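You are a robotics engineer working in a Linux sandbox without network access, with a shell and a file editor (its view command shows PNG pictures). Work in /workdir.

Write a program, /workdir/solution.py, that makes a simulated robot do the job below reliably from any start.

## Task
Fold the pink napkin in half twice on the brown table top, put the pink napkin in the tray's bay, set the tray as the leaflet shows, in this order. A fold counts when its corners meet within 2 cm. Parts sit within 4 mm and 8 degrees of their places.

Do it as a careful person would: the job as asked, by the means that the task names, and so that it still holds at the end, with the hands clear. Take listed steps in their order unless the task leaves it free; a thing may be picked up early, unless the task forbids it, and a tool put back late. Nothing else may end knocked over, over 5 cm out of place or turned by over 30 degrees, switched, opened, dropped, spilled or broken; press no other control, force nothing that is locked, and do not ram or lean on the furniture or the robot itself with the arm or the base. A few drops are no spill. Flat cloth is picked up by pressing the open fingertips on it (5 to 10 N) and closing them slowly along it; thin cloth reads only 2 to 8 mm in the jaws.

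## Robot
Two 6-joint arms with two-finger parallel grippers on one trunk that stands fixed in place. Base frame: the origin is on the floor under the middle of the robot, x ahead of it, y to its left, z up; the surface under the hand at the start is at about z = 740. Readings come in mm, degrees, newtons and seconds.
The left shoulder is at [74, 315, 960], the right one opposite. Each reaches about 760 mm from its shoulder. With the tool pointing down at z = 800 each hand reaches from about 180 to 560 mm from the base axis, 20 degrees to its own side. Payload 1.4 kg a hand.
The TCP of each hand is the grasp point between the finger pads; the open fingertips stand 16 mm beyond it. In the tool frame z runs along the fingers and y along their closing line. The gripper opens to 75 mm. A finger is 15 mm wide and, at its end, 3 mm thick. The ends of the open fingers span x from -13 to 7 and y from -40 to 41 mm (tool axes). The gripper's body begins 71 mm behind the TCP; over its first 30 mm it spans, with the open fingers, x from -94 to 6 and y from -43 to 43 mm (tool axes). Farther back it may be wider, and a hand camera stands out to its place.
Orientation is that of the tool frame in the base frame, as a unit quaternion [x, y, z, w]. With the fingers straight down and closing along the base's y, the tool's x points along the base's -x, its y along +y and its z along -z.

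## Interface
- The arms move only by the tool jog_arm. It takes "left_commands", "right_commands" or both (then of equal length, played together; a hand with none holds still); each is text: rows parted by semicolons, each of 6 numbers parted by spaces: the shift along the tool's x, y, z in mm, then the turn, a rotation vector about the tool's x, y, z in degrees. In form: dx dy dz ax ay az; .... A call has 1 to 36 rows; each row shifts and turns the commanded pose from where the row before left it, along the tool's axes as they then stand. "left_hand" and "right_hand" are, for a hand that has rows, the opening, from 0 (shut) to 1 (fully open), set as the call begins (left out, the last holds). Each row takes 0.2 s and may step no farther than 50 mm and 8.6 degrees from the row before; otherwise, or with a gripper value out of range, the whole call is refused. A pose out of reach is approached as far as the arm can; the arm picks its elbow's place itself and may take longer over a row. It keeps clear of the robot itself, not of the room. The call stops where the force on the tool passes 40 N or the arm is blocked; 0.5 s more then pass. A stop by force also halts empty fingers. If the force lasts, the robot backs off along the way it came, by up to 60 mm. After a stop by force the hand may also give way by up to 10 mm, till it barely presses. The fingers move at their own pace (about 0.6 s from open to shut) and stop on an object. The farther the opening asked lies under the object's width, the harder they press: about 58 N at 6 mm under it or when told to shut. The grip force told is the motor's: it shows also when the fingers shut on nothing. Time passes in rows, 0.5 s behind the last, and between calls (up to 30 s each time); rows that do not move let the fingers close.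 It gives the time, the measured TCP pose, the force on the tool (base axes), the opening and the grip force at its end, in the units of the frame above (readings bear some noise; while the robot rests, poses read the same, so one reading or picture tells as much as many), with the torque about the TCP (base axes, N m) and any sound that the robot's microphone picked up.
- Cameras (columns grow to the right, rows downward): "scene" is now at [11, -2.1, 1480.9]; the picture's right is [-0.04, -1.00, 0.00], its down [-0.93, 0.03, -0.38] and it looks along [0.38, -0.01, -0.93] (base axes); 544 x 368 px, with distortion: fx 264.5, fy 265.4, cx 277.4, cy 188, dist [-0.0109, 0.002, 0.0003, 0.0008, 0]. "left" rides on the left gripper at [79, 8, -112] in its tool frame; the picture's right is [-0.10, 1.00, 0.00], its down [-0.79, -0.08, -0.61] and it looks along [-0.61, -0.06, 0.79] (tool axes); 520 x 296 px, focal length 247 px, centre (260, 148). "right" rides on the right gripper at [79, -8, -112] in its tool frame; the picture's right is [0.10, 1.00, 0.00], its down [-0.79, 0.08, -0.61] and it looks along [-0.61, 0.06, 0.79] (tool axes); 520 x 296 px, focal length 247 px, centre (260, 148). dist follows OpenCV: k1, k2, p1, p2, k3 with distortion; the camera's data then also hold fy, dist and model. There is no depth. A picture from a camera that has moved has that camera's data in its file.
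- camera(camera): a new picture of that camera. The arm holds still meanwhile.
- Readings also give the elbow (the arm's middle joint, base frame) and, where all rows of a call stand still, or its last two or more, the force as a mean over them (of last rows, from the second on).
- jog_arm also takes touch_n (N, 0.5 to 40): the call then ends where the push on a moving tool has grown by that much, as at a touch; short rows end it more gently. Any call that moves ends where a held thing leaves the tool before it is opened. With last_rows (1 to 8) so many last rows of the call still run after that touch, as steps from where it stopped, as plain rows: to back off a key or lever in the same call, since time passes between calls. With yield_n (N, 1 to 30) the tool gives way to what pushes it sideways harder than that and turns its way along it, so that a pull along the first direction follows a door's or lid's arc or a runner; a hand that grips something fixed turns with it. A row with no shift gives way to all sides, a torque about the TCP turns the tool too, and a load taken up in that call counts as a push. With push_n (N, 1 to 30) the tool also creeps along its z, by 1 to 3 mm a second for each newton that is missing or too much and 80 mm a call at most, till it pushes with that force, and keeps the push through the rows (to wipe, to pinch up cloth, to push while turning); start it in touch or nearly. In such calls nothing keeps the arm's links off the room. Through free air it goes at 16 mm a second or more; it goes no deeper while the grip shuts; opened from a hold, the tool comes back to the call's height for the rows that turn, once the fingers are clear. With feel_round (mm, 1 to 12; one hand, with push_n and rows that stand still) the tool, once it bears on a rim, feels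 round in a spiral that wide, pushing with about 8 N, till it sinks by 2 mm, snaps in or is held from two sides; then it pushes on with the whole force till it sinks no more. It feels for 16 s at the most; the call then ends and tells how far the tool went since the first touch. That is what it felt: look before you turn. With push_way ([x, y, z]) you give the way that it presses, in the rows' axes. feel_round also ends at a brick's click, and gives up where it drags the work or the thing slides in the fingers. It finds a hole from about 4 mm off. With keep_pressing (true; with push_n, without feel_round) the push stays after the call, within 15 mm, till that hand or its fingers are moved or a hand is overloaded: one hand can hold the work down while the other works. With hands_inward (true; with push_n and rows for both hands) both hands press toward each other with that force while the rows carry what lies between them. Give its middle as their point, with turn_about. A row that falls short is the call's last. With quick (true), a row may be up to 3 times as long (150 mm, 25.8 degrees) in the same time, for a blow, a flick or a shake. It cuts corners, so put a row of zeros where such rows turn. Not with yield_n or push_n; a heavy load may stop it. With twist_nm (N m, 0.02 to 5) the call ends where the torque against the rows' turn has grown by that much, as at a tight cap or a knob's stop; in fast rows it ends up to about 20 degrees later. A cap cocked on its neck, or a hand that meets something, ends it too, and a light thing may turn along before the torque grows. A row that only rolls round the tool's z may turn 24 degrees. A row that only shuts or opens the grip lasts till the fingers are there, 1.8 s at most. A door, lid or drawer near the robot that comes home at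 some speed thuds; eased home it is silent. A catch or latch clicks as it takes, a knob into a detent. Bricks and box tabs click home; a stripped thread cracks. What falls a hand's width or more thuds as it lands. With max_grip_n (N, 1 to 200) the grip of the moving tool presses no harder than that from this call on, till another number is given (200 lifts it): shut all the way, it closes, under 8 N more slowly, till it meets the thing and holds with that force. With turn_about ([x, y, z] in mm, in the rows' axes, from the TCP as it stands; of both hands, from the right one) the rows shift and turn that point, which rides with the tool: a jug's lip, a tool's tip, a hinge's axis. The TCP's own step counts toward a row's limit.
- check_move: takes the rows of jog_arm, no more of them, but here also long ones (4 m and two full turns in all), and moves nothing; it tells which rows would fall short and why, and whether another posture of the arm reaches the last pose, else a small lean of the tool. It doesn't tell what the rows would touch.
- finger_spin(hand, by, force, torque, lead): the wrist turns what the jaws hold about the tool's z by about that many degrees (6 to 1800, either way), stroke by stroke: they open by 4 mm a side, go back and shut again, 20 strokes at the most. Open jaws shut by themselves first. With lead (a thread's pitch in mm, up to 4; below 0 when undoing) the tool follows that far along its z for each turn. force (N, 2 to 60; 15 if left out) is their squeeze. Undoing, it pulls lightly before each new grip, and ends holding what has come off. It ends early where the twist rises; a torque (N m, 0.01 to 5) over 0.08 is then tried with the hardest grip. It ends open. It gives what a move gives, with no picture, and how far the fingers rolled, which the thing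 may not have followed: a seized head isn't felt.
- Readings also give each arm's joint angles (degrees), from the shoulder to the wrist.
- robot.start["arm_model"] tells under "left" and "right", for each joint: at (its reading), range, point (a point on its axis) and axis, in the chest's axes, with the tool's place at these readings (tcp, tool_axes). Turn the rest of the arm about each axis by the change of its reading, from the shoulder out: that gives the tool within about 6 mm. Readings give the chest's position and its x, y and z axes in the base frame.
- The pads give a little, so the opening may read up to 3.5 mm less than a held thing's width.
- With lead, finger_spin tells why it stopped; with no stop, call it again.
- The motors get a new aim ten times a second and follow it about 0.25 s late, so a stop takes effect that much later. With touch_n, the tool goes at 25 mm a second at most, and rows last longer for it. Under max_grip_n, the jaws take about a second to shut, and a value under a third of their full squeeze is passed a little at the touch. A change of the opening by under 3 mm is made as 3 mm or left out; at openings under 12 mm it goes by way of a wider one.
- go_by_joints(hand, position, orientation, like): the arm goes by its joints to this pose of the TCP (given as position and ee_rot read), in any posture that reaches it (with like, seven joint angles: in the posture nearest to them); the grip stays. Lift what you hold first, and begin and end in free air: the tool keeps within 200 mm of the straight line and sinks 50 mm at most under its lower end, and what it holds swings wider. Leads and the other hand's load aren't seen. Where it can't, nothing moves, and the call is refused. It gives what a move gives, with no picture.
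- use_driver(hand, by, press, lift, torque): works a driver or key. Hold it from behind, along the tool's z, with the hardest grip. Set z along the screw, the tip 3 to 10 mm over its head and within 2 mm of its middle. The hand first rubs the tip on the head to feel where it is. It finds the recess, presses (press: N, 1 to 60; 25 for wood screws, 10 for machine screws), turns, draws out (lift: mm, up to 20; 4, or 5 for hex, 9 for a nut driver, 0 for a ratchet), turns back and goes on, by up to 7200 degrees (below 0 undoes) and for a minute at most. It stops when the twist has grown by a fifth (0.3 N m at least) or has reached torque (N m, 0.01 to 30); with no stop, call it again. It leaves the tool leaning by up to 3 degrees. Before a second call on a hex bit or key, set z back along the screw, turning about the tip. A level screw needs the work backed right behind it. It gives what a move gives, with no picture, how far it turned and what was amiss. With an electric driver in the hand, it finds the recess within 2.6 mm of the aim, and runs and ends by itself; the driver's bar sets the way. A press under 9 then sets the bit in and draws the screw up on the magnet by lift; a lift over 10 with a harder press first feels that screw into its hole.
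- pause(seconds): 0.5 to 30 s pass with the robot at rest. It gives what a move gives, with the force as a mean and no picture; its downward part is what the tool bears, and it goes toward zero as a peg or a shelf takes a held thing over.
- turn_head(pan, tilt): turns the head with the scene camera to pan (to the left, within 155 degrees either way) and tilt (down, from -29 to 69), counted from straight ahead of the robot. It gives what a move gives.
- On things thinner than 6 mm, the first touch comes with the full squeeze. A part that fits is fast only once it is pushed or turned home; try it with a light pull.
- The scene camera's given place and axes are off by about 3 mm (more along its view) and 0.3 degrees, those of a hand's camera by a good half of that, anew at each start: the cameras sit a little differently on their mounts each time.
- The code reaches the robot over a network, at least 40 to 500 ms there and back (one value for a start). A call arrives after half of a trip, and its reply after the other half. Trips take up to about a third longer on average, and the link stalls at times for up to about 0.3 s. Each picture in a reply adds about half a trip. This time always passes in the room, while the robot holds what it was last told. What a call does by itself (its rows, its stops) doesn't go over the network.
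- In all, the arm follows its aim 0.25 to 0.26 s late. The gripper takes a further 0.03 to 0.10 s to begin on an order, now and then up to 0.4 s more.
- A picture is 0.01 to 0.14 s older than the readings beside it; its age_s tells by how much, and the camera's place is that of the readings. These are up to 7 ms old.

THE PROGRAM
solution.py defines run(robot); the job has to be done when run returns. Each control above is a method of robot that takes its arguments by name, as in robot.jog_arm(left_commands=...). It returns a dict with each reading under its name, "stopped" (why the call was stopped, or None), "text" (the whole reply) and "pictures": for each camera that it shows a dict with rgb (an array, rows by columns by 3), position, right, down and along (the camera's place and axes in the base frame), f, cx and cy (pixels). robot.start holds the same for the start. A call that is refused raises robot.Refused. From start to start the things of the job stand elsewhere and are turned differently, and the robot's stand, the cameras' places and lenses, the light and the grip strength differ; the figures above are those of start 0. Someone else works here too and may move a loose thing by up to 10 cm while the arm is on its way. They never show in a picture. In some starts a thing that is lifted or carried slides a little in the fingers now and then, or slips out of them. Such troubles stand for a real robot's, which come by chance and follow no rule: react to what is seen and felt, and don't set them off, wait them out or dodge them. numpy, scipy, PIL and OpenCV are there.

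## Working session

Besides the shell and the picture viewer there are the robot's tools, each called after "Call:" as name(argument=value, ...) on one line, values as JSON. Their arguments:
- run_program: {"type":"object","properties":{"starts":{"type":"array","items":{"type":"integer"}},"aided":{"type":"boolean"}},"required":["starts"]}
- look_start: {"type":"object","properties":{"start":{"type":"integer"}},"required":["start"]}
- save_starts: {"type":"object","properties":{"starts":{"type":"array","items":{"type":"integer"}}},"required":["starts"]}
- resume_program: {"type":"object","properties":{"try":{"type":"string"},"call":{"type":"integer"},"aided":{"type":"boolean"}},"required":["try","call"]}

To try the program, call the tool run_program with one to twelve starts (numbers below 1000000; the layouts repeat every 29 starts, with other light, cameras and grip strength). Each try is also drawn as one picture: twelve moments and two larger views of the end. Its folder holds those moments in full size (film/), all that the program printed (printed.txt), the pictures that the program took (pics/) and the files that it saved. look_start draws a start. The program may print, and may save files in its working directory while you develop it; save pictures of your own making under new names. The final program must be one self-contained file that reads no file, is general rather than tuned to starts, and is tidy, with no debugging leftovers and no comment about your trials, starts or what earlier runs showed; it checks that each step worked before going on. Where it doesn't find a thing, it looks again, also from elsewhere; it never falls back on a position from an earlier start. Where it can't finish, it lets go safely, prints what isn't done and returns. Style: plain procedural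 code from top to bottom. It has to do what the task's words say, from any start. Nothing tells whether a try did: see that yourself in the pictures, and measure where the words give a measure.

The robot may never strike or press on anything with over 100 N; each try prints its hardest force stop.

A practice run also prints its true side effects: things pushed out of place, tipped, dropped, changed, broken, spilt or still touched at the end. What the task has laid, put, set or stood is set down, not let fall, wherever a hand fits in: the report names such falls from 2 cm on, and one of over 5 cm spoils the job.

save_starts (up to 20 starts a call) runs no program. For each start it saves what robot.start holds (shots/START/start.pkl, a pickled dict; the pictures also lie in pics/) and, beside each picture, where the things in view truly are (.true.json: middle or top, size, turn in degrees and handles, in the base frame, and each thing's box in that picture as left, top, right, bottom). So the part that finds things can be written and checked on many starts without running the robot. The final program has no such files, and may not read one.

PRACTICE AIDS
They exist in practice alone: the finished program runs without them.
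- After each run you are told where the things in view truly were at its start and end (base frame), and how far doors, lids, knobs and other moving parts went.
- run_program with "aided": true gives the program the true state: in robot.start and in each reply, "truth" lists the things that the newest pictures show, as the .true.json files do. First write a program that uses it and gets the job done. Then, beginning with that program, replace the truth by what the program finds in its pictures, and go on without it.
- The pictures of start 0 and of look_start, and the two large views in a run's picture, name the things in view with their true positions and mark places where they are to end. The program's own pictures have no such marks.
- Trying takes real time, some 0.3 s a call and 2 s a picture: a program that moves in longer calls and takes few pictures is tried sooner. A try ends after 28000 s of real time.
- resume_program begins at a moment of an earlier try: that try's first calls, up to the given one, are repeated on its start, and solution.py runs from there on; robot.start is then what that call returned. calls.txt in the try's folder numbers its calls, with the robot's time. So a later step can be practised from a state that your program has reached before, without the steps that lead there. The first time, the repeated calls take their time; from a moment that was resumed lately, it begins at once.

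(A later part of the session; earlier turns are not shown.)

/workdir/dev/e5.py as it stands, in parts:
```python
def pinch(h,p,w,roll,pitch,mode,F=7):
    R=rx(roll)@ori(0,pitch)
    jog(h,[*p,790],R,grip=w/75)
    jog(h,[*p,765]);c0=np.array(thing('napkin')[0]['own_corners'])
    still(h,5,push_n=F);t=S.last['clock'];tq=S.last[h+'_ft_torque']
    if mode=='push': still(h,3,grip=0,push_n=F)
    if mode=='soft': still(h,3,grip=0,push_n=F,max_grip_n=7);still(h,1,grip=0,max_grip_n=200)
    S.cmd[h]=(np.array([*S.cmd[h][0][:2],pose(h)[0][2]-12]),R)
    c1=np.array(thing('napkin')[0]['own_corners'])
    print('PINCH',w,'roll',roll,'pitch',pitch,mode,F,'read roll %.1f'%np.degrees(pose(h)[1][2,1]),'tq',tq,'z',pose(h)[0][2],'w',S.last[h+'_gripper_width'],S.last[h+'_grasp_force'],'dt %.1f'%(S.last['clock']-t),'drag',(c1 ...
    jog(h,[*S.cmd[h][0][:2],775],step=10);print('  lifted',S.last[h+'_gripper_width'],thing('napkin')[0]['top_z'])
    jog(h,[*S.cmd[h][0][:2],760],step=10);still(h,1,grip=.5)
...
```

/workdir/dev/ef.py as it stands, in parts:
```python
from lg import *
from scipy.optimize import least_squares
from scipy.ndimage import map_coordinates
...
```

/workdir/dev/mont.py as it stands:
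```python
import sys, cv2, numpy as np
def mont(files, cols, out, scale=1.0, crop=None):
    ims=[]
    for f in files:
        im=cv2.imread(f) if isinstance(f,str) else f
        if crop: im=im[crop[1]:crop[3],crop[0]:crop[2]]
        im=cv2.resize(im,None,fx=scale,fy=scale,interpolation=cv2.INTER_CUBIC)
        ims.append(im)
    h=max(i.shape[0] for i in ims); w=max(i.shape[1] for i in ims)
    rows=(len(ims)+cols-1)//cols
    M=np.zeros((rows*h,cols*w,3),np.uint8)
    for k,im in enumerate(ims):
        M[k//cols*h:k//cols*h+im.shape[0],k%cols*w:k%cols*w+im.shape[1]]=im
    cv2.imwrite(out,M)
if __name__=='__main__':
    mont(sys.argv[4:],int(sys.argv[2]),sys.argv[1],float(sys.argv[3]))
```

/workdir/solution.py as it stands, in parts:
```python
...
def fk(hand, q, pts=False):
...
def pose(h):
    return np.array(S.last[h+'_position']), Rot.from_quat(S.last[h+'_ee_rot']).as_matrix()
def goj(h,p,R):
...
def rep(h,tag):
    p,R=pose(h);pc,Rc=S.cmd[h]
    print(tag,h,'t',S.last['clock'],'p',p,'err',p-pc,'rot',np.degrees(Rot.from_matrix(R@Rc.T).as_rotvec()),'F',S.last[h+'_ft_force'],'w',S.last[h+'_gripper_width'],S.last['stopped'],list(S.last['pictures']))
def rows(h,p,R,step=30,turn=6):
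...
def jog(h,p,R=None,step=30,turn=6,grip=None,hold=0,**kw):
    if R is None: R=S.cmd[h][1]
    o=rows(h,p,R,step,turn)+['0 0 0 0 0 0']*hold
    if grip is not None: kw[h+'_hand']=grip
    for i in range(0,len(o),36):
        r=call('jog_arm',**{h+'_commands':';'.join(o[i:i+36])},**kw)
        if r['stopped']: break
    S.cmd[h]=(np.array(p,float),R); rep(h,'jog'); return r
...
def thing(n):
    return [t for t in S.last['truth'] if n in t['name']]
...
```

View /tmp/m.png

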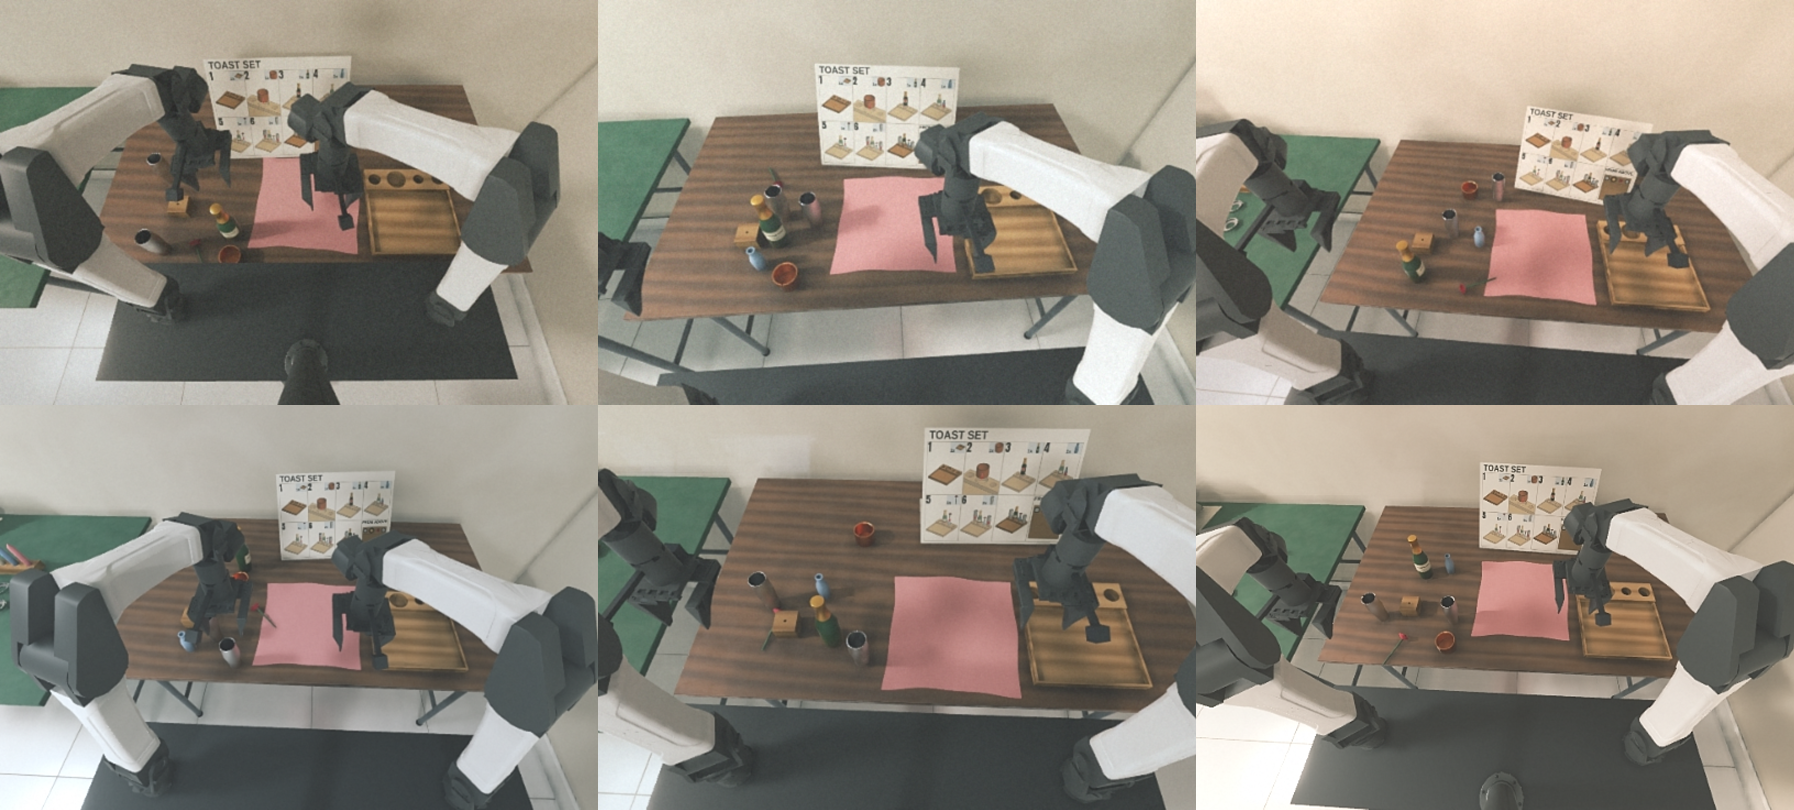

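```bash
mkdir -p /workdir/dev/src && cd /workdir/dev && cat > src/10_core.py <<'E'
"""Fold the napkin twice, lay it in the tray's bay, then set the tray as the leaflet shows.

Lengths are in mm and angles in degrees. A pose is a 4 x 4 matrix in the base frame.
"""
from itertools import product
from types import SimpleNamespace as Record

import cv2
import numpy as np
from numpy.linalg import inv, norm
from scipy.optimize import least_squares
from scipy.spatial.transform import Rotation

TABLE = 740.0
SIDE = {'left': 1, 'right': -1}
X, Y, Z = 0, 1, 2
UP = np.array([0.0, 0.0, 1.0])
JAWS = 75.0
JOINT_RANGE = np.array([[-148, 173], [-88, 118], [22, 175], [-88, 88], [2, 178], [-118, 118]])

ARM = {}
WORLD = Record()


class GiveUp(Exception):
    """A step cannot be done."""


# ---------------------------------------------------------------- poses

def shift(by):
    by = np.asarray(by, float)
    pose = np.zeros(by.shape[:-1] + (4, 4)) + np.eye(4)
    pose[..., :3, 3] = by
    return pose


def turn(axis, angle):
    angle = np.radians(angle)
    i, j = (axis + 1) % 3, (axis + 2) % 3
    pose = np.zeros(np.shape(angle) + (4, 4)) + np.eye(4)
    pose[..., i, i] = pose[..., j, j] = np.cos(angle)
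    pose[..., j, i] = np.sin(angle)
    pose[..., i, j] = -np.sin(angle)
    return pose


def step_pose(step):
    """The pose of a shift and a rotation vector."""
    pose = shift(step[..., :3])
    pose[..., :3, :3] = Rotation.from_rotvec(np.radians(step[..., 3:])).as_matrix()
    return pose


def pose_step(pose):
    return np.r_[pose[:3, 3], np.degrees(Rotation.from_matrix(pose[:3, :3]).as_rotvec())]


def tool_pose(point, yaw, pitch, roll=0.0):
    """Fingers down, then swung forward by pitch toward the heading yaw."""
    return shift(point) @ turn(Z, yaw) @ turn(Y, 180 - np.asarray(pitch)) @ turn(Z, roll)


def place_of(pose):
    return pose[..., :3, 3]


def carried(pose, points):
    return points @ np.swapaxes(pose[..., :3, :3], -1, -2) + pose[..., None, :3, 3]


def raised(pose, height):
    return shift(height * UP) @ pose


def heading(vector):
    return np.degrees(np.arctan2(vector[..., 1], vector[..., 0]))


def level(angle):
    angle = np.radians(angle)
    return np.stack([np.cos(angle), np.sin(angle), 0 * angle], -1)


def unit(vector):
    return vector / (norm(vector, axis=-1, keepdims=True) + 1e-9)


def line(start, end, pace=28.0, count=None):
    """Poses from start (left out) to end, pace mm or a fifth as many degrees apart."""
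    step = pose_step(inv(start) @ end)
    count = count or int(max(norm(step[:3]), 5 * norm(step[3:])) / pace) + 1
    return start @ step_pose(np.outer(np.arange(1, count + 1) / count, step))


def lines(poses, pace=28.0):
    return np.concatenate([line(a, b, pace) for a, b in zip(poses, poses[1:])])


# ---------------------------------------------------------------- kinematics

def root(hand):
    return np.array([60.0, 300.0 * SIDE[hand], 960.0])


def chain(hand, joints):
    """Poses of elbow, wrist, knuckle and tool."""
    side, q = SIDE[hand], np.moveaxis(joints, -1, 0)
    shoulder = shift(root(hand)) @ turn(Z, -side * q[0]) @ shift([20, 0, 0])
    elbow = shoulder @ turn(Y, q[1]) @ shift([0, 0, 264])
    wrist = elbow @ turn(Y, q[2] - 90) @ shift([245, 0, 60])
    knuckle = wrist @ turn(Y, q[3]) @ shift([74, 0, 0])
    flange = knuckle @ turn(Z, side * (q[4] - 90)) @ turn(X, -side * q[5])
    return elbow, wrist, knuckle, flange @ shift([166.3, 0, -44]) @ turn(Y, 90)


def joints_for(hand, pose):
    """Joint angles of a tool pose; out of reach, the elbow's angle leaves its range."""
    side = SIDE[hand]
    knuckle = place_of(pose @ shift([-44, 0, -166.3])) - root(hand)
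    yaw = heading(knuckle)
    flange = turn(Z, -yaw) @ pose @ turn(Y, -90)
    swing = np.degrees(np.arcsin(np.clip(flange[..., 1, 0], -1, 1)))
    dip = np.arctan2(-flange[..., 2, 0], flange[..., 0, 0])
    roll = np.degrees(np.arctan2(-flange[..., 1, 2], flange[..., 1, 1]))
    out = norm(knuckle[..., :2], axis=-1) - 20 - 74 * np.cos(dip)
    up = knuckle[..., 2] + 74 * np.sin(dip)
    upper, fore, span = 264.0, np.hypot(245, 60), np.hypot(out, up)
    lift = np.arccos(np.clip((upper ** 2 + span ** 2 - fore ** 2) / (2 * upper * span), -1, 1))
    bend = np.arccos(np.clip((span ** 2 - upper ** 2 - fore ** 2) / (2 * upper * fore), -1, 1))
    shoulder = np.degrees(np.arctan2(out, up) - lift)
    elbow = np.degrees(bend + np.arctan2(60, 245))
    wrist = np.degrees(dip) - shoulder - elbow + 90
    return np.stack([-side * yaw, shoulder, elbow, wrist, 90 + side * swing, -side * roll], -1)


def motor_angles(hand, pose):
    """What the motors read when the tool truly has this pose."""
    errors = ARM[hand].errors
    return joints_for(hand, shift(-errors[6:9]) @ pose) - errors[:6]


def true_pose(hand, joints, errors):
    return shift(errors[6:9]) @ chain(hand, joints + errors[:6])[-1]


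def leeway(hand, pose):
    """The least angle that a joint has left to its limit."""
    joints = motor_angles(hand, pose)
    return np.minimum(joints - JOINT_RANGE[:, 0], JOINT_RANGE[:, 1] - joints).min(-1)


def bearing(hand, point):
    return heading(np.asarray(point) - root(hand))


def tool(hand):
    return true_pose(hand, ARM[hand].joints, ARM[hand].errors)


# ---------------------------------------------------------------- motion

def start_arms(reply):
    """errors: joint offsets, shift of the arm's root and shift of its camera on the mount.

    aim is the commanded pose. The joints trail it by sag, and by play against their way.
    """
    for hand in SIDE:
        ARM[hand] = Record(errors=np.zeros(12), sag=np.zeros(6), way=np.zeros(6), load=None,
                           play=np.array([0.25, 0.7, 0.5, 0.45, 0.45, 0.3]))
    take_readings(reply)
    for hand, arm in ARM.items():
        arm.aim = chain(hand, arm.joints)[-1]


def take_readings(reply):
    for hand, arm in ARM.items():
        pose = shift(reply[hand + '_position'])
        pose[:3, :3] = Rotation.from_quat(reply[hand + '_ee_rot']).as_matrix()
        arm.joints = joints_for(hand, pose)
        arm.width = reply[hand + '_gripper_width']
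        arm.squeeze = reply[hand + '_grasp_force']
        arm.force = np.array(reply[hand + '_ft_force'])
    return reply


def jog(rows, **options):
    for hand, steps in rows.items():
        options[hand + '_commands'] = ';'.join(' '.join('%.3f' % v for v in row) for row in steps)
    return take_readings(WORLD.robot.jog_arm(**options))


def rows_for(hand, poses):
    """Rows that take the tool through these poses, leading each joint by what it trails."""
    arm, rows = ARM[hand], []
    before = arm.joints
    for joints in motor_angles(hand, poses):
        arm.way = np.where(abs(joints - before) > 0.03, np.sign(joints - before), arm.way)
        step = pose_step(inv(arm.aim) @ chain(hand, joints + arm.sag + arm.play * arm.way)[-1])
        step = (step / max(1, norm(step[:3]) / 49, norm(step[3:]) / 8.4)).round(3)
        arm.aim = arm.aim @ step_pose(step)
        rows.append(step)
        before = joints
    return rows


def follow(paths, free=True, **options):
    """Play a path for each hand. In free air, learn how far the joints trail."""
    count = max(len(path) for path in paths.values()) + 1
    paths = {hand: np.array(path)[np.minimum(np.arange(count), len(path) - 1)]
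             for hand, path in paths.items()}
    for part in np.array_split(np.arange(count), (count + 35) // 36):
        reply = jog({hand: rows_for(hand, path[part]) for hand, path in paths.items()}, **options)
        if reply['stopped']:
            for hand in paths:
                ARM[hand].aim = chain(hand, ARM[hand].joints + ARM[hand].sag)[-1]
            return False
    for hand, path in paths.items():
        arm = ARM[hand]
        miss = np.clip(motor_angles(hand, path[-1]) - arm.joints, -2, 2) * free
        arm.sag = np.clip(arm.sag + 0.8 * miss, -5, 5)
        arm.play = np.clip(arm.play + 0.2 * np.clip(miss, -0.5, 0.5) * arm.way, 0.1, 1.3)
    return True


def settle(goals, within=1.0):
    """Correct the hands until they read their goals."""
    for _ in range(6):
        misses = {hand: pose_step(inv(goal) @ tool(hand)) for hand, goal in goals.items()}
        off = {hand: [goals[hand]] for hand, miss in misses.items()
               if max(norm(miss[:3]), 2.5 * norm(miss[3:])) > within}
        if not off or not follow(off):
            return


def glide(hand, goal, pace=28.0, within=None, **options):
    """Go straight to a pose."""
    done = follow({hand: line(tool(hand), goal, pace)}, **options)
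    if done and within:
        settle({hand: goal}, within)
    return done


def open_to(hand, width, rows=3, **options):
    jog({hand: np.zeros((rows, 6))}, **{hand + '_hand': float(np.clip(width / JAWS, 0, 1))}, **options)


def renew_aim(hand):
    """Calls that press or stop change the commanded pose; set it anew, in free air."""
    arm = ARM[hand]
    aim = chain(hand, arm.joints)[-1]
    try:
        take_readings(WORLD.robot.go_by_joints(
            hand=hand, position=place_of(aim).tolist(), like=np.insert(arm.joints, 2, 0).tolist(),
            orientation=Rotation.from_matrix(aim[:3, :3]).as_quat().tolist()))
    except WORLD.robot.Refused:
        return
    arm.aim, arm.sag = aim, np.zeros(6)

E
cat > src/20_plan.py <<'E'

# ---------------------------------------------------------------- shapes and free space

# The round things as (height, radius) from the foot up.
PROFILE = {
    'flute': [(0, 19), (20, 19), (65, 22.5), (85, 22.5), (118, 20.5)],
    'sleeve': [(0, 30.3), (44, 30.3)],
    'bottle': [(0, 26), (100, 26), (135, 13), (170, 11.5), (184, 13)],
    'vase': [(0, 16), (50, 16), (72, 8), (84, 9)],
    'rose': [(0, 2.7), (94, 2.7), (108, 17), (116, 15)],
    'block': [(0, 39), (43, 39)],
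}
# A finger's sections as (z, least x, thickness) in the tool frame.
FINGER = np.array([(16, -9, 3), (4, -17, 5), (-8, -27, 8), (-20, -41, 12), (-32, -57, 18),
                   (-44, -80, 26), (-55, -88, 31), (-66, -88, 31)], float)
# In the tray's frame, whose origin lies on the table under its middle.
TRAY_HALF, TRAY_WALL, TRAY_FLOOR = np.array([140.0, 132.0]), 20.0, 8.0
RAIL_FRONT, RAIL_TOP = 63.7, 28.0
HOLE_X = 101.9
HOLES = {'left flute': (102.0, 19.7), 'sleeve': (32.0, 30.7), 'vase': (-39.05, 16.73),
         'right flute': (-102.0, 19.7)}


def height_of(kind):
    return PROFILE[kind][-1][0]


def radius_at(kind, height):
    return np.interp(height, *np.transpose(PROFILE[kind]))


def finger_points(width, side):
    return np.array([(x, side * (width / 2 + out), z) for z, least, thick in FINGER
                     for x in np.linspace(least, 6, int((6 - least) / 16) + 2)
                     for out in (0, thick)])


def hand_balls(width):
    """The gripper with its camera as balls (x, y, z, radius) in the tool frame."""
    balls = [(*point, 0) for side in (1, -1) for point in finger_points(width, side)]
    balls += [(x, y, -76, 14) for x in (-80, -56, -32, -8) for y in (-32, -11, 11, 32)]
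    balls += [(-44, 0, z, 34) for z in (-105, -135)] + [(-44, 0, -166, 45)]
    balls += [(x, 0, -132, 9) for x in (0, 20, 40, 60)]
    balls += [(x, y, z, 11) for x, z in ((77, -127), (94, -114), (98, -120), (82, -133))
              for y in (-20, 0, 20)]
    return np.array(balls, float)


def load_balls(load):
    """What the hand holds as balls in the tool frame."""
    heights = np.linspace(0, height_of(load.kind), int(height_of(load.kind) / 20) + 2)
    points = [radius_at(load.kind, z) * level(angle) + z * UP
              for z in heights for angle in range(0, 360, 36)]
    return np.c_[carried(load.pose, np.array(points)), np.zeros(len(points))]


def gap_to_thing(thing, points):
    local = (points - place_of(thing.pose)) @ thing.pose[:3, :3]
    along = local[..., 2]
    radius = np.maximum(radius_at(thing.kind, along - 3), radius_at(thing.kind, along + 3))
    aside = np.hypot(local[..., 0], local[..., 1]) - radius
    beyond = np.maximum(-along, along - height_of(thing.kind))
    return np.where((aside > 0) & (beyond > 0), np.hypot(aside, beyond), np.maximum(aside, beyond))


def gap_to_box(pose, low, high, points):
    local = (points - place_of(pose)) @ pose[:3, :3]
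    return np.maximum(low - local, local - high).max(-1)


def gap_to_fittings(points):
    """Distance to the robot's base plate, the leaflet and the tray."""
    gaps = [gap_to_box(np.eye(4), [-200, -430, 850], [160, 430, 872], points),
            gap_to_box(WORLD.leaflet @ turn(Y, 36), [0, -215, -20], [200, 215, 335], points),
            gap_to_box(WORLD.tray, [*-TRAY_HALF, -9], [*TRAY_HALF, TRAY_WALL], points),
            gap_to_box(WORLD.tray, [RAIL_FRONT, -TRAY_HALF[1], -9], [*TRAY_HALF, RAIL_TOP], points)]
    return np.min(gaps, 0)


def body_points(hand, poses, width, load=None):
    """Middles and radii of the balls that make up hand, load and forearm at each pose."""
    balls = hand_balls(width)
    if load is not None:
        balls = np.vstack([balls, load_balls(load)])
    elbow, wrist, knuckle, _ = map(place_of, chain(hand, joints_for(hand, poses)))
    forearm = [(wrist + knuckle) / 2] + [wrist + (elbow - wrist) * k for k in (0, 0.2, 0.4, 0.7)]
    points = np.concatenate([carried(poses, balls[:, :3]), np.stack(forearm, -2)], -2)
    return points, np.r_[balls[:, 3], np.full(len(forearm), 45)]


def clearance(hand, poses, width=JAWS, load=None, but=(), table=0.0, fittings=0.0):
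    """Room around the arm at each pose. The table and the fittings count as that much farther."""
    points, radii = body_points(hand, poses, width, load)
    gaps = [points[..., 2] - TABLE + table, gap_to_fittings(points) + fittings]
    gaps += [gap_to_thing(thing, points) for thing in WORLD.things
             if not any(thing is other for other in but)]
    room = (np.min(gaps, 0) - radii).min(-1)
    return np.where(leeway(hand, poses) > 2, room, -99)


def route(hand, goal, room):
    """The shortest way, keeping low with a load, that leaves this much room."""
    arm, start = ARM[hand], tool(hand)
    ends = place_of(np.array([start, goal]))
    end_room = clearance(hand, np.array([start, goal]), arm.width, arm.load, table=12)
    rng = np.random.default_rng(len(WORLD.things))
    ways = [(0, [start, goal])]
    for spread in rng.uniform(0, 1, 1500):
        top = ends[:, 2].min() + rng.uniform(0, 300) * spread ** 0.5
        way = [start]
        for share, pose in zip((0, 0.5, 1), (start, line(start, goal, count=2)[0], goal)):
            point = place_of(pose) + rng.normal(0, (130 if share == 0.5 else 35) * spread, 3)
            point[2] = max(top, place_of(pose)[2])
            if arm.load is None and share != 0.5:
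                pose = pose @ turn(Y, rng.normal(0, 25 * spread)) @ turn(Z, rng.normal(0, 25 * spread))
            way.append(shift(point - place_of(pose)) @ pose)
        way.append(goal)
        length = norm(np.diff(place_of(np.array(way)), axis=0), axis=1).sum()
        ways.append((length + 150 * spread + (4 * (top - ends[:, 2].min()) if arm.load else 0), way))
    for _, way in sorted(ways, key=lambda entry: entry[0]):
        if leeway(hand, np.array(way[1:])).min() < 2:
            continue
        path = lines(way, 16)
        from_ends = norm(place_of(path)[:, None] - ends, axis=-1)
        need = np.minimum(room, (np.maximum(end_room, -8) - 2 + 0.12 * from_ends).min(1))
        if all((clearance(hand, path[k::4], arm.width, arm.load, table=12) >= need[k::4]).all()
               for k in range(min(4, len(path)))):
            return way
    return None


def travel(hand, goal, within=None, rooms=(25, 15, 8), **options):
    """Go to a pose around all that stands on the table."""
    for room in rooms:
        way = route(hand, goal, room)
        if way:
            if not follow({hand: lines(way, 20 if ARM[hand].load else 32)}, **options):
                return False
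            if within:
                settle({hand: goal}, within)
            return True
    return False


def parking_pose(hand):
    return tool_pose([230, 480 * SIDE[hand], 1020], 45 * SIDE[hand], 20)


def park(hand):
    """Take the hand up and out of the head camera's view."""
    if norm(place_of(tool(hand) - parking_pose(hand))) > 30:
        if not travel(hand, parking_pose(hand)):
            raise GiveUp('the %s hand finds no way up from the table' % hand)
        renew_aim(hand)

E
cat > src/30_vision.py <<'E'

# ---------------------------------------------------------------- pictures

def camera_pose(view, errors):
    return true_pose(view.camera, view.joints, errors) @ shift(errors[9:]) @ view.mount


def project(view, points, pose=None):
    local = carried(inv(view.pose if pose is None else pose), points.reshape(-1, 3))
    flat = local[:, :2] / np.maximum(local[:, 2:], 1)
    flat = flat * (1 + view.bulge * np.minimum((flat ** 2).sum(1, keepdims=True), 3))
    return (flat * view.focal + view.centre).reshape(points.shape[:-1] + (2,))


def on_plane(view, pixels, height, pose=None):
    """Where the rays of these pixels meet a level plane."""
    pose = view.pose if pose is None else pose
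    flat = (pixels - view.centre) / view.focal
    flat = flat / (1 + view.bulge * (flat ** 2).sum(-1, keepdims=True))
    rays = flat @ pose[:3, :2].T + pose[:3, 2]
    return place_of(pose) + rays * (height - pose[2, 3]) / np.minimum(rays[..., 2:], -0.02)


def sample(image, pixels, outside=0.0):
    grid = pixels.reshape(-1, pixels.shape[-2], 2).astype(np.float32)
    values = cv2.remap(image.astype(np.float32), grid, None, cv2.INTER_LINEAR,
                       borderMode=cv2.BORDER_CONSTANT, borderValue=(outside,) * 4)
    return values.reshape(pixels.shape[:-1] + image.shape[2:])


def covered(view, point_sets, grow=0):
    """The mask of the convex hulls of these point sets."""
    mask = np.zeros(view.rgb.shape[:2], np.uint8)
    for points in point_sets:
        pixels = np.clip(project(view, points), -3000, 3000).round().astype(np.int32)
        cv2.fillConvexPoly(mask, cv2.convexHull(pixels), 1)
    return cv2.dilate(mask, np.ones((2 * grow + 1,) * 2, np.uint8)) > 0


def look(camera):
    """A picture with its camera's true pose and a mask of what the own fingers hide."""
    raw = WORLD.robot.camera(camera=camera)['pictures'][camera]
    pose = shift(raw['position'])
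    pose[:3, :3] = np.transpose([raw['right'], raw['down'], raw['along']])
    view = Record(camera=camera, rgb=np.asarray(raw['rgb'], np.float32), pose=pose,
                  focal=np.array([raw['f'], raw.get('fy', raw['f'])]),
                  centre=np.array([raw['cx'], raw['cy']]), bulge=raw.get('dist', [0])[0])
    view.hidden = np.zeros(view.rgb.shape[:2], bool)
    if camera in ARM:
        arm = ARM[camera]
        view.joints, view.mount = arm.joints, inv(chain(camera, arm.joints)[-1]) @ pose
        view.pose = camera_pose(view, arm.errors)
        fingers = [finger_points(arm.width, side) for side in (1, -1)]
        pieces = [points[abs(points[:, 2] - z) < 7] for points in fingers for z in FINGER[1:, 0] + 6]
        pieces.append(np.array(list(product((-88, 8), (-60, 60), (-56, -90)))))
        view.hidden = covered(view, [carried(tool(camera), points) for points in pieces], 8)
    return view


def find_edges(view, image, pixels, normals, reach, blocked=None):
    """Along each normal, where the image rises most steeply, and by how much a pixel."""
    steps = np.arange(-reach - 0.5, reach + 0.51, 0.25)
    spots = pixels[:, None] + steps[:, None] * normals[:, None]
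    values = sample(image, spots)
    slopes = values[:, 4:] - values[:, :-4]
    best = slopes.argmax(1)
    good = sample(view.hidden if blocked is None else blocked, spots, 1.0).max(1) == 0
    good &= (best > 0) & (best < slopes.shape[1] - 1)
    return pixels + steps[2:-2][best, None] * normals, slopes.max(1) * good


def tints(view, blur=0.8):
    """Log ratios of red to green and of blue to green, and the log brightness."""
    logs = np.log(cv2.GaussianBlur(view.rgb, (0, 0), blur) + 4)
    return np.dstack([logs[..., 0] - logs[..., 1], logs[..., 2] - logs[..., 1], logs.mean(-1)])


# ---------------------------------------------------------------- the napkin's outline

def napkin_mask(view):
    red, blue, _ = np.moveaxis(tints(view), -1, 0)
    pink = (red + blue > 0.11) & (blue > -0.1) & (red > 0.1) & (red < 0.6) & ~view.hidden
    pink = cv2.morphologyEx(pink.astype(np.uint8), cv2.MORPH_OPEN, np.ones((3, 3)))
    count, labels, stats, _ = cv2.connectedComponentsWithStats(pink, connectivity=4)
    sizes = stats[1:, cv2.CC_STAT_AREA]
    return np.isin(labels, 1 + np.flatnonzero(sizes > max(150, 0.08 * sizes.max(initial=0))))


def napkin_edge(view):
    """Pixels along the napkin's outline, in order."""
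    mask = napkin_mask(view)
    contours = cv2.findContours(mask.astype(np.uint8), cv2.RETR_EXTERNAL, cv2.CHAIN_APPROX_NONE)[0]
    if not contours:
        return np.zeros((0, 2))
    pixels = np.vstack(contours)[:, 0].astype(float)
    rise = np.gradient(cv2.GaussianBlur(mask.astype(np.float32), (0, 0), 2))
    inward = unit(sample(np.dstack(rise[::-1]), pixels))
    image = cv2.GaussianBlur(view.rgb[..., 0] + view.rgb[..., 2], (0, 0), 0.7)
    pixels, steep = find_edges(view, image, pixels, inward, 3)
    return pixels[steep > 0.35 * np.percentile(steep, 80) + 3]


# ---------------------------------------------------------------- calibration

def outline_field(outline):
    """A function that gives the signed distance of points from a closed outline."""
    middle = outline.mean(0)[:2]
    mask = np.zeros((1400, 1400), np.uint8)
    cv2.fillPoly(mask, [((outline[:, :2] - middle) * 32 + 700 * 16).round().astype(np.int32)], 1, shift=4)
    field = cv2.distanceTransform(1 - mask, cv2.DIST_L2, 0) - cv2.distanceTransform(mask, cv2.DIST_L2, 0)
    field = cv2.GaussianBlur(field / 2, (0, 0), 4)
    return lambda points: map_coordinates(
        field, ((points[:, :2] - middle) * 2 + 700).T[::-1], order=1, mode='nearest')


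def fit_errors(hand, views, field):
    """Fit the arm's errors so that its views of the napkin agree with the head camera's."""
    spread = np.r_[np.full(6, 3.0), np.full(3, 5.0), np.full(3, 1.7), 1.0]

    def misses(guess):
        gaps = [field(on_plane(view, view.edge, TABLE + 1, camera_pose(view, guess[:12]))) - guess[12]
                for view in views]
        return np.r_[np.concatenate(gaps) / 3, guess / spread * 0.5]

    guess = np.r_[ARM[hand].errors, 0]
    for scale in (10, 3, 1, 0.4):
        fit = least_squares(lambda g: soften(misses(g), scale, len(spread)), guess, x_scale=spread)
        guess = fit.x
    return guess[:12], np.median(abs(misses(guess)[:-len(spread)])) * 3


def soften(misses, scale, priors=0):
    """Residuals whose squares give a Cauchy loss; the last ones, the priors, stay as they are."""
    soft = np.sign(misses) * scale * np.sqrt(np.log1p((misses / scale) ** 2))
    return np.where(np.arange(len(misses)) < len(misses) - priors, soft, misses)


def viewpoint(target, yaw, pitch, roll, distance):
    """The tool pose whose camera sees the target just beyond the fingertips."""
    return tool_pose(target, yaw, pitch, roll) @ shift(-np.array([79, 0, -112]) - distance * unit(np.array([-0.43, 0, 0.9])))


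def calibrate(hand, outline):
    """Find the arm's errors from pictures of the flat napkin."""
    middle, field, views = (outline.max(0) + outline.min(0)) / 2, outline_field(outline), []
    for wish in ((0, 5, 0), (45, 25, 0), (0, 35, 0), (-45, 25, 0), (0, 15, -60), (0, -15, 0), (0, 15, 60)):
        tries = np.array(list(product((0, -20, 20), (0, 10, 20, -10), (0,), (330, 380, 430, 290))))
        poses = np.array([viewpoint(middle, bearing(hand, middle) + wish[0] + yaw, wish[1] + pitch,
                                    wish[2] + roll, distance) for yaw, pitch, roll, distance in tries])
        cost = abs(tries[:, :3]).sum(1) + abs(tries[:, 3] - 330) / 5
        cost[(clearance(hand, poses) < 45) | (leeway(hand, poses) < 8)] = np.inf
        if np.isfinite(cost.min()) and travel(hand, poses[cost.argmin()], rooms=(45, 35)):
            view = look(hand)
            view.edge = napkin_edge(view)[::3]
            if len(view.edge) > 40:
                views.append(view)
    if len(views) < 4:
        return False
    ARM[hand].errors, miss = fit_errors(hand, views, field)
    return miss < 1.5

E
sed -i 's/^from scipy.optimize import least_squares/from scipy.ndimage import map_coordinates\nfrom scipy.optimize import least_squares/' src/10_core.py
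cat > devwrap.py <<'E'

# ================= DEV
import pickle, time, copy, traceback
np.set_printoptions(precision=1,suppress=True,linewidth=170)
LOG=[];TRUTH={}
class Proxy:
    def __init__(s,r):
        s.r=r;s.start=r.start;s.Refused=r.Refused;s.n=0;s.note('start',{},dict(r.start))
    def note(s,name,kw,r):
        r={k:v for k,v in r.items()}
        if 'clock' in r: s.last=r
        for t in r.get('truth') or []:
            k=t['name'].split()[-1];c=t.get('centre',t.get('top'))
            if k=='flute':
                ks=[q for q in ('flute','flute2') if q in TRUTH]
                d=[norm(np.subtract(TRUTH[q]['centre'],c)) for q in ks]
                k=ks[int(np.argmin(d))] if d and (min(d)<60 or len(d)==2) else ('flute2' if d else 'flute')
            TRUTH[k]=t
        LOG.append((name,kw,r,copy.deepcopy(ARM)))
    def __getattr__(s,name):
        def f(**kw):
            s.n+=1
            try: r=getattr(s.r,name)(**kw)
            except s.Refused as e:
                LOG.append((name,kw,{'refused':str(e)},None));dbg('REFUSED',name,str(e)[:150]);raise
            s.note(name,kw,r)
            if r.get('stopped'): dbg('STOPPED',r['stopped'],{k:v for k,v in kw.items() if 'comm' not in k})
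            return r
        return f
DBG=[]
def dbg(*a):
    DBG.append('#%d t%.0f '%(WORLD.robot.n,WORLD.robot.last['clock'])+' '.join(('%.1f'%x if isinstance(x,float) else str(x)) for x in a))
def checkpoint(tag):
    w={k:v for k,v in vars(WORLD).items() if k!='robot'}
    pickle.dump((WORLD.robot.n,ARM,w,TRUTH),open('ck_%s.pkl'%tag,'wb'));dbg('CHECKPOINT',tag)
def truth_world():
    WORLD.things=[]
    for k,t in TRUTH.items():
        kind=k.rstrip('2');c=np.array(t.get('centre',t.get('top')))
        if kind in PROFILE:
            WORLD.things.append(Record(kind=kind,pose=shift(c)@turn(Z,t['yaw'])@turn(Y,t['tilt'])@shift([0,0,-height_of(kind)/2])))
        if kind=='tray': WORLD.tray=shift([*c[:2],TABLE])@turn(Z,t['yaw']+90)
        if kind=='leaflet': WORLD.leaflet=shift([*c[:2],TABLE])@turn(Z,t['yaw']+90)@shift([-96,0,0])
_run=globals().get('run')
def run(robot):
    WORLD.robot=Proxy(robot)
    try: (globals().get('body') or _run)(WORLD.robot)
    except Exception: print(traceback.format_exc()[-900:])
    finally:
        pickle.dump(LOG,open('log.pkl','wb'));open('dbg.txt','w').write('\n'.join(DBG)+'\n')
E
cat > build.sh <<'E'
#!/bin/bash
# build.sh            -> final
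# build.sh dev [exp]  -> with the logging wrapper (and an experiment)
cd /workdir/dev
cat src/*.py > lib.py
if [ "$1" = dev ]; then shift; cat lib.py devwrap.py "$@" > ../solution.py; else grep -v '# DEV$' lib.py > ../solution.py; fi
python3 -m py_compile ../solution.py
E
chmod +x build.sh; ./build.sh dev && python3 - <<'E'
import sys; sys.path.insert(0,'/workdir/dev')
import lib as L, kin, numpy as np, pickle, cv2
from mont import mont
rng=np.random.default_rng(0)
for h in L.SIDE:
    q=np.c_[rng.uniform(-60,60,50),rng.uniform(0,70,50),rng.uniform(30,140,50),rng.uniform(-60,20,50),rng.uniform(30,150,50),rng.uniform(-110,110,50)]
    T=L.chain(h,q)[-1];print(abs(T[0,:3,3]-kin.fk(h,q[0])[0]).max(),abs(T[0,:3,:3]-kin.fk(h,q[0])[1]).max(),np.median(abs(L.joints_for(h,T)-q).max(1)))
ims=[]
for s in (0,1,2):
  d=pickle.load(open(f'/workdir/shots/{s}/start.pkl','rb'))
  class R:
    def camera(s,camera): return d
  L.WORLD.robot=R();L.start_arms(d)
  for h in L.SIDE:
    v=L.look(h);print(h,L.pose_step(v.mount).round(2),v.focal,v.centre,v.bulge)
    im=v.rgb[...,::-1].astype(np.uint8).copy();cv2.drawContours(im,cv2.findContours(v.hidden.astype(np.uint8),cv2.RETR_LIST,cv2.CHAIN_APPROX_NONE)[0],-1,(0,255,0));ims.append(im)
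mont(ims,2,'/tmp/m.png',1.3)
E
```

```text
0.0 5.551115123125783e-17 3.552713678800501e-14
0.0 5.551115123125783e-17 3.552713678800501e-14
left [  78.61    7.82 -111.89  -28.39  -31.28   91.9 ] [247. 247.] [260. 148.] 0
right [  77.94   -7.91 -113.01  -30.6   -27.61   81.14] [247. 247.] [260. 148.] 0
left [  78.99    7.43 -111.91  -28.34  -31.21   91.7 ] [247. 247.] [260. 148.] 0
right [  79.04   -8.17 -112.67  -30.47  -27.6    81.09] [247. 247.] [260. 148.] 0
left [  78.54    7.59 -112.15  -28.29  -31.23   91.77] [247. 247.] [260. 148.] 0
right [  78.71   -8.08 -112.84  -30.48  -27.67   81.14] [247. 247.] [260. 148.] 0
```

View /tmp/m.png

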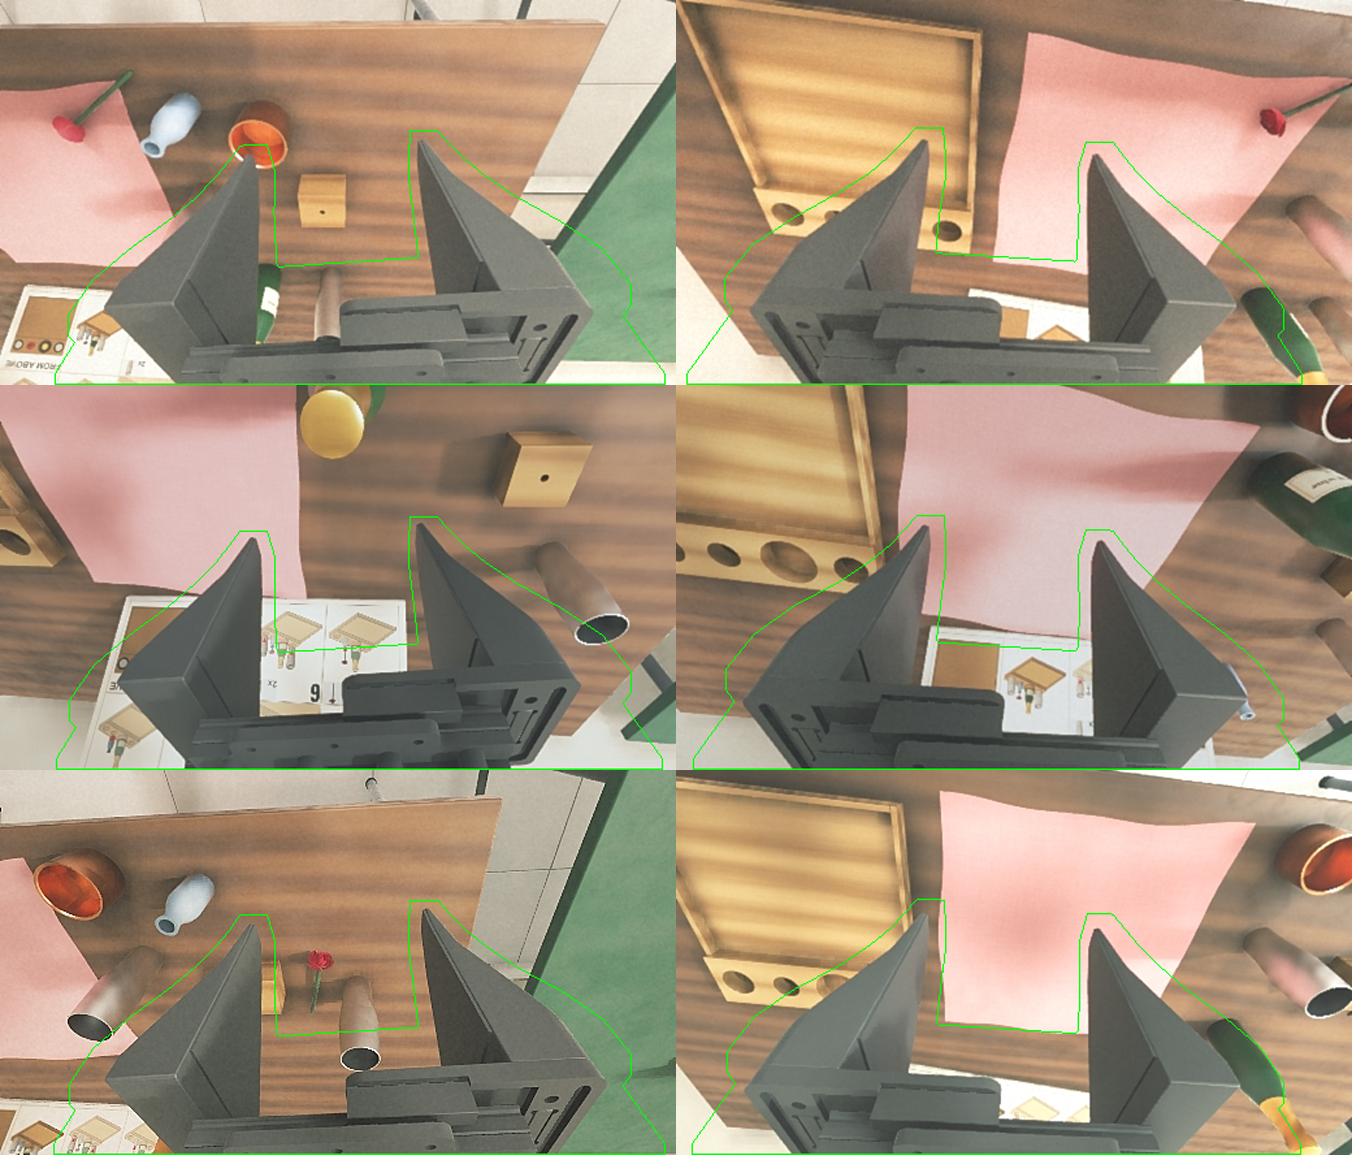

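```bash
cd /workdir/dev && python3 - <<'E'
import sys; sys.path.insert(0,'/workdir/dev')
import lib as L, numpy as np, pickle, cv2
np.set_printoptions(precision=1,suppress=True,linewidth=170)
M=L.step_pose(np.array([79,8,-112,-28.33,-31.23,91.78]))
def onx(uv,x):
    d=M[:3,:3]@[(uv[0]-260)/247,(uv[1]-148)/247,1];return M[:3,3]+d*(x-79)/d[0]
for uv in [(193,119),(201,130),(170,150),(105,207),(86,238),(135,232),(323,108),(350,138),(412,180),(458,242),(264,229),(440,222),(337,222)]: print(uv,onx(uv,6),onx(uv,-20))
def pr(p):
    l=np.linalg.inv(M)@[*p,1];return l[:2]/l[2]*247+[260,148]
for z,x,t in L.FINGER: print(z,pr([6,37.5+t,z]),pr([x,37.5+t,z]),pr([6,-37.5-t,z]),pr([x,-37.5-t,z]),pr([x,37.5,z]))
# mean picture
A=np.zeros((296,520));n=0
ims=np.array([pickle.load(open(f'/workdir/shots/{s}/start.pkl','rb'))['pictures']['left']['rgb'] for s in range(40)])
m=np.median(ims,0).astype(np.uint8)[...,::-1];m=cv2.resize(m,None,fx=3,fy=3,interpolation=cv2.INTER_CUBIC)
for z,x,t in L.FINGER:
  for s in (1,-1):
    for p,c in (([6,s*(37.5+t),z],(0,255,0)),([x,s*(37.5+t),z],(0,0,255)),([6,s*37.5,z],(255,255,0)),([x,s*37.5,z],(255,0,255))): cv2.circle(m,tuple((pr(p)*3+1).round().astype(int).tolist()),3,c,-1)
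cv2.imwrite('/tmp/m.png',m[270:])
E
```

```text
(193, 119) [  6.  -39.9  17.2] [-20.  -56.9  63.3]
(201, 130) [  6.  -32.4   4.1] [-20.  -46.8  45.4]
(170, 150) [  6.  -45.4 -12.5] [-20.  -64.4  22.9]
(105, 207) [  6.  -61.8 -47.7] [-20.  -86.7 -24.8]
(86, 238) [  6.  -61.7 -61.6] [-20.  -86.5 -43.7]
(135, 232) [  6.  -44.1 -60.3] [-20.  -62.6 -41.9]
(323, 108) [ 6.  38.  17.1] [-20.   48.7  63. ]
(350, 138) [  6.   44.6 -14.3] [-20.   57.7  20.5]
(412, 180) [  6.   59.6 -44.3] [-20.   77.9 -20.2]
(458, 242) [  6.   60.6 -70.5] [-20.   79.3 -55.7]
(264, 229) [  6.    2.2 -62.1] [-20.    0.2 -44.4]
(440, 222) [  6.   59.3 -63.3] [-20.   77.6 -46. ]
(337, 222) [  6.   27.  -61.1] [-20.   33.8 -42.9]
16.0 [327.7 108.5] [326.1 130. ] [191.6 120.1] [197.8 140.3] [321.2 130.4]
4.0 [336.3 118.9] [332.8 151.8] [183.4 131.5] [194.  162.3] [324.4 152.5]
-8.0 [348.1 130.7] [341.4 177.5] [172.2 144.7] [189.2 188. ] [327.6 178.5]
-20.0 [364.2 144.3] [351.3 208.9] [157.3 160.1] [184.5 219.1] [330.4 210.2]
-32.0 [388.  160.1] [364.4 242.6] [135.7 178.3] [177.5 252.5] [332.9 244.3]
-44.0 [422.2 178.8] [378.7 281.7] [105.5 200.1] [171.  290.8] [334.5 283.7]
-55.0 [453.5 200.2] [392.1 307.5] [ 78.6 223.4] [162.  316.1] [337.8 309.5]
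-66.0 [475.4 227.6] [400.6 330.2] [ 60.1 250.5] [156.1 338.1] [342.7 332. ]
```

View /tmp/m.png

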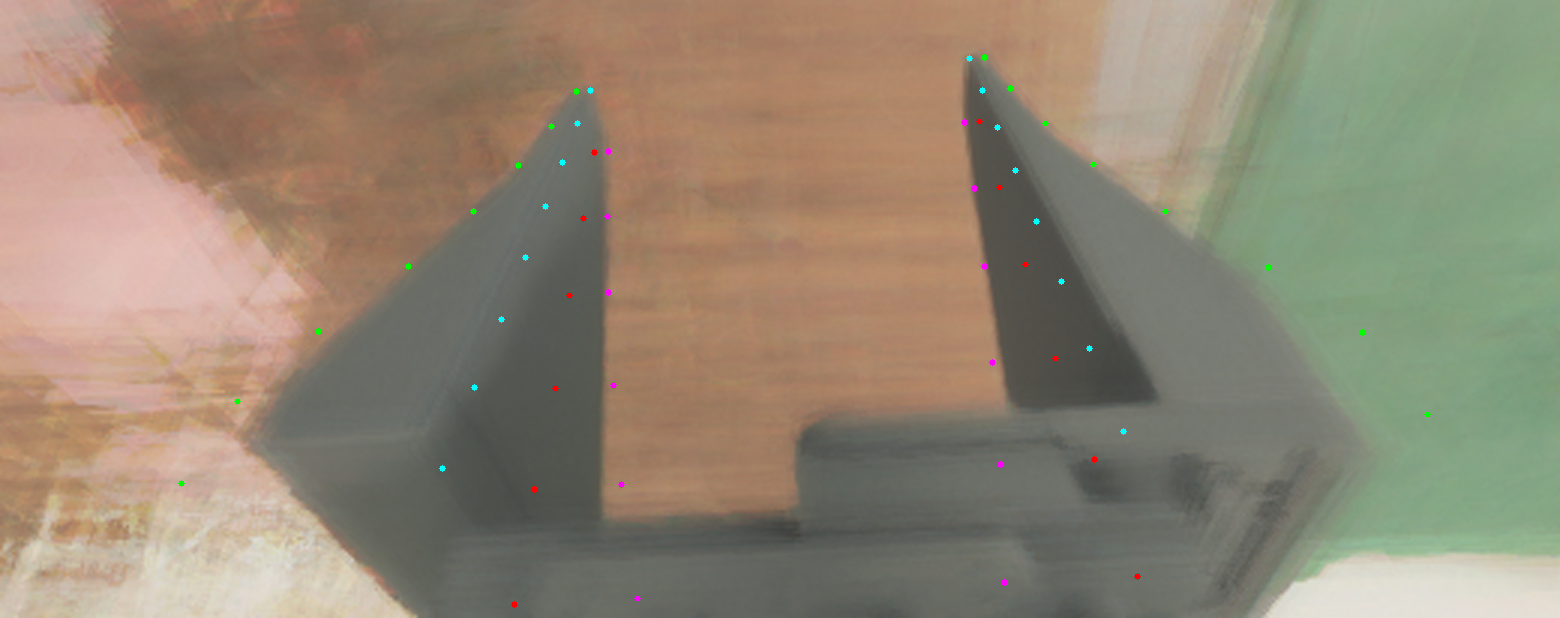

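```bash
cd /workdir/dev && python3 - <<'E'
import re
p='src/20_plan.py';s=open(p).read()
s=s.replace("""FINGER = np.array([(16, -9, 3), (4, -17, 5), (-8, -27, 8), (-20, -41, 12), (-32, -57, 18),
                   (-44, -80, 26), (-55, -88, 31), (-66, -88, 31)], float)""","""FINGER = np.array([(16, -9, 3), (4, -17, 4.5), (-8, -27, 7), (-20, -40, 11), (-32, -55, 16),
                   (-44, -74, 22), (-56, -88, 24), (-68, -88, 24)], float)""")
open(p,'w').write(s)
p='src/30_vision.py';s=open(p).read()
s=s.replace("(-60, 60), (-56, -90)","(-50, 50), (-62, -90)").replace("for points in pieces], 8)","for points in pieces], 7)")
a=s.index("def viewpoint");s=s[:a]+'''def peek(hand, target, yaw=0, pitch=5, roll=0, distance=330, room=45):
    """A picture that has the target just beyond the fingertips, from about this side."""
    tries = np.array(list(product((0, -20, 20, -45, 45), (0, 10, 20, 30, 45, -10), (0, 50, 100, 160, -40))))
    back = CAMERA + (distance + tries[:, 2:]) * unit(np.array([-0.43, 0, 0.9]))
    poses = tool_pose(target, bearing(hand, target) + yaw + tries[:, 0], pitch + tries[:, 1], roll) @ shift(-back)
    cost = abs(tries) @ [1, 1, 0.2]
    usable = (clearance(hand, poses) > room) & (leeway(hand, poses) > 7)
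    for pose in poses[usable][cost[usable].argsort()][:3]:
        if travel(hand, pose, rooms=(room, 0.7 * room)):
            return look(hand)
    return None


def calibrate(hand, outline):
    """Find the arm's errors from pictures of the flat napkin."""
    middle, views = (outline.max(0) + outline.min(0)) / 2, []
    for side in ((0, 5, 0), (45, 25, 0), (0, 35, 0), (-45, 25, 0), (0, 15, -60), (0, -15, 0), (0, 15, 60)):
        view = peek(hand, middle, *side)
        if view:
            view.edge = napkin_edge(view)[::3]
            views += [view] * (len(view.edge) > 40)
    if len(views) < 4:
        return False
    ARM[hand].errors, miss = fit_errors(hand, views, outline_field(outline))
    dbg('cal', hand, len(views), ARM[hand].errors, 'miss %.2f' % miss)  # DEV
    return miss < 1.5

'''
open(p,'w').write(s)
p='src/10_core.py';s=open(p).read()
s=s.replace("JAWS = 75.0\n","JAWS = 75.0\nCAMERA = np.array([79.0, 0.0, -112.0])\n")
open(p,'w').write(s)
p='src/20_plan.py';s=open(p).read()
s+='''
def rise_from_start():
    """Before anything is known: straight up, then aside, high above the table."""
    ways = {}
    for hand in SIDE:
        start = tool(hand)
        high = tool_pose([*place_of(start)[:2], 1025], bearing(hand, place_of(start)) / 2, 20)
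        ways[hand] = lines([start, high, parking_pose(hand)])
    follow(ways, left_hand=1.0, right_hand=1.0)
    for hand in SIDE:
        renew_aim(hand)

'''
open(p,'w').write(s)
E
cat > x1.py <<'E'
def body(robot):
    start_arms(robot.start)
    rise_from_start()
    take_readings(robot.turn_head(pan=0,tilt=60))
    v=look('scene');truth_world()
    outline=on_plane(v,napkin_edge(v),TABLE+1)
    dbg(len(outline),outline.min(0),outline.max(0))
    calibrate('left',outline)
    ty=WORLD.tray[1,3];tx=WORLD.tray[0,3]
    for tg,p in (([tx-80,ty+650,780],-5),([tx+170,ty+650,780],5)):
        peek('left',np.array(tg),0,p,0,380)
    park('left')
    calibrate('right',outline)
    for y,yaw in ((102,30),(-102,-20)):
        g=tool_pose(carried(WORLD.tray,np.array([[HOLE_X-50,y,130]]))[0],yaw,30)
        travel('right',g)
        for k in range(4):
            dbg('miss',pose_step(inv(g)@tool('right')),ARM['right'].play,ARM['right'].sag);follow({'right':[g]})
        look('right')
    park('right')
E
./build.sh dev x1.py
```

```text
(no output)
```

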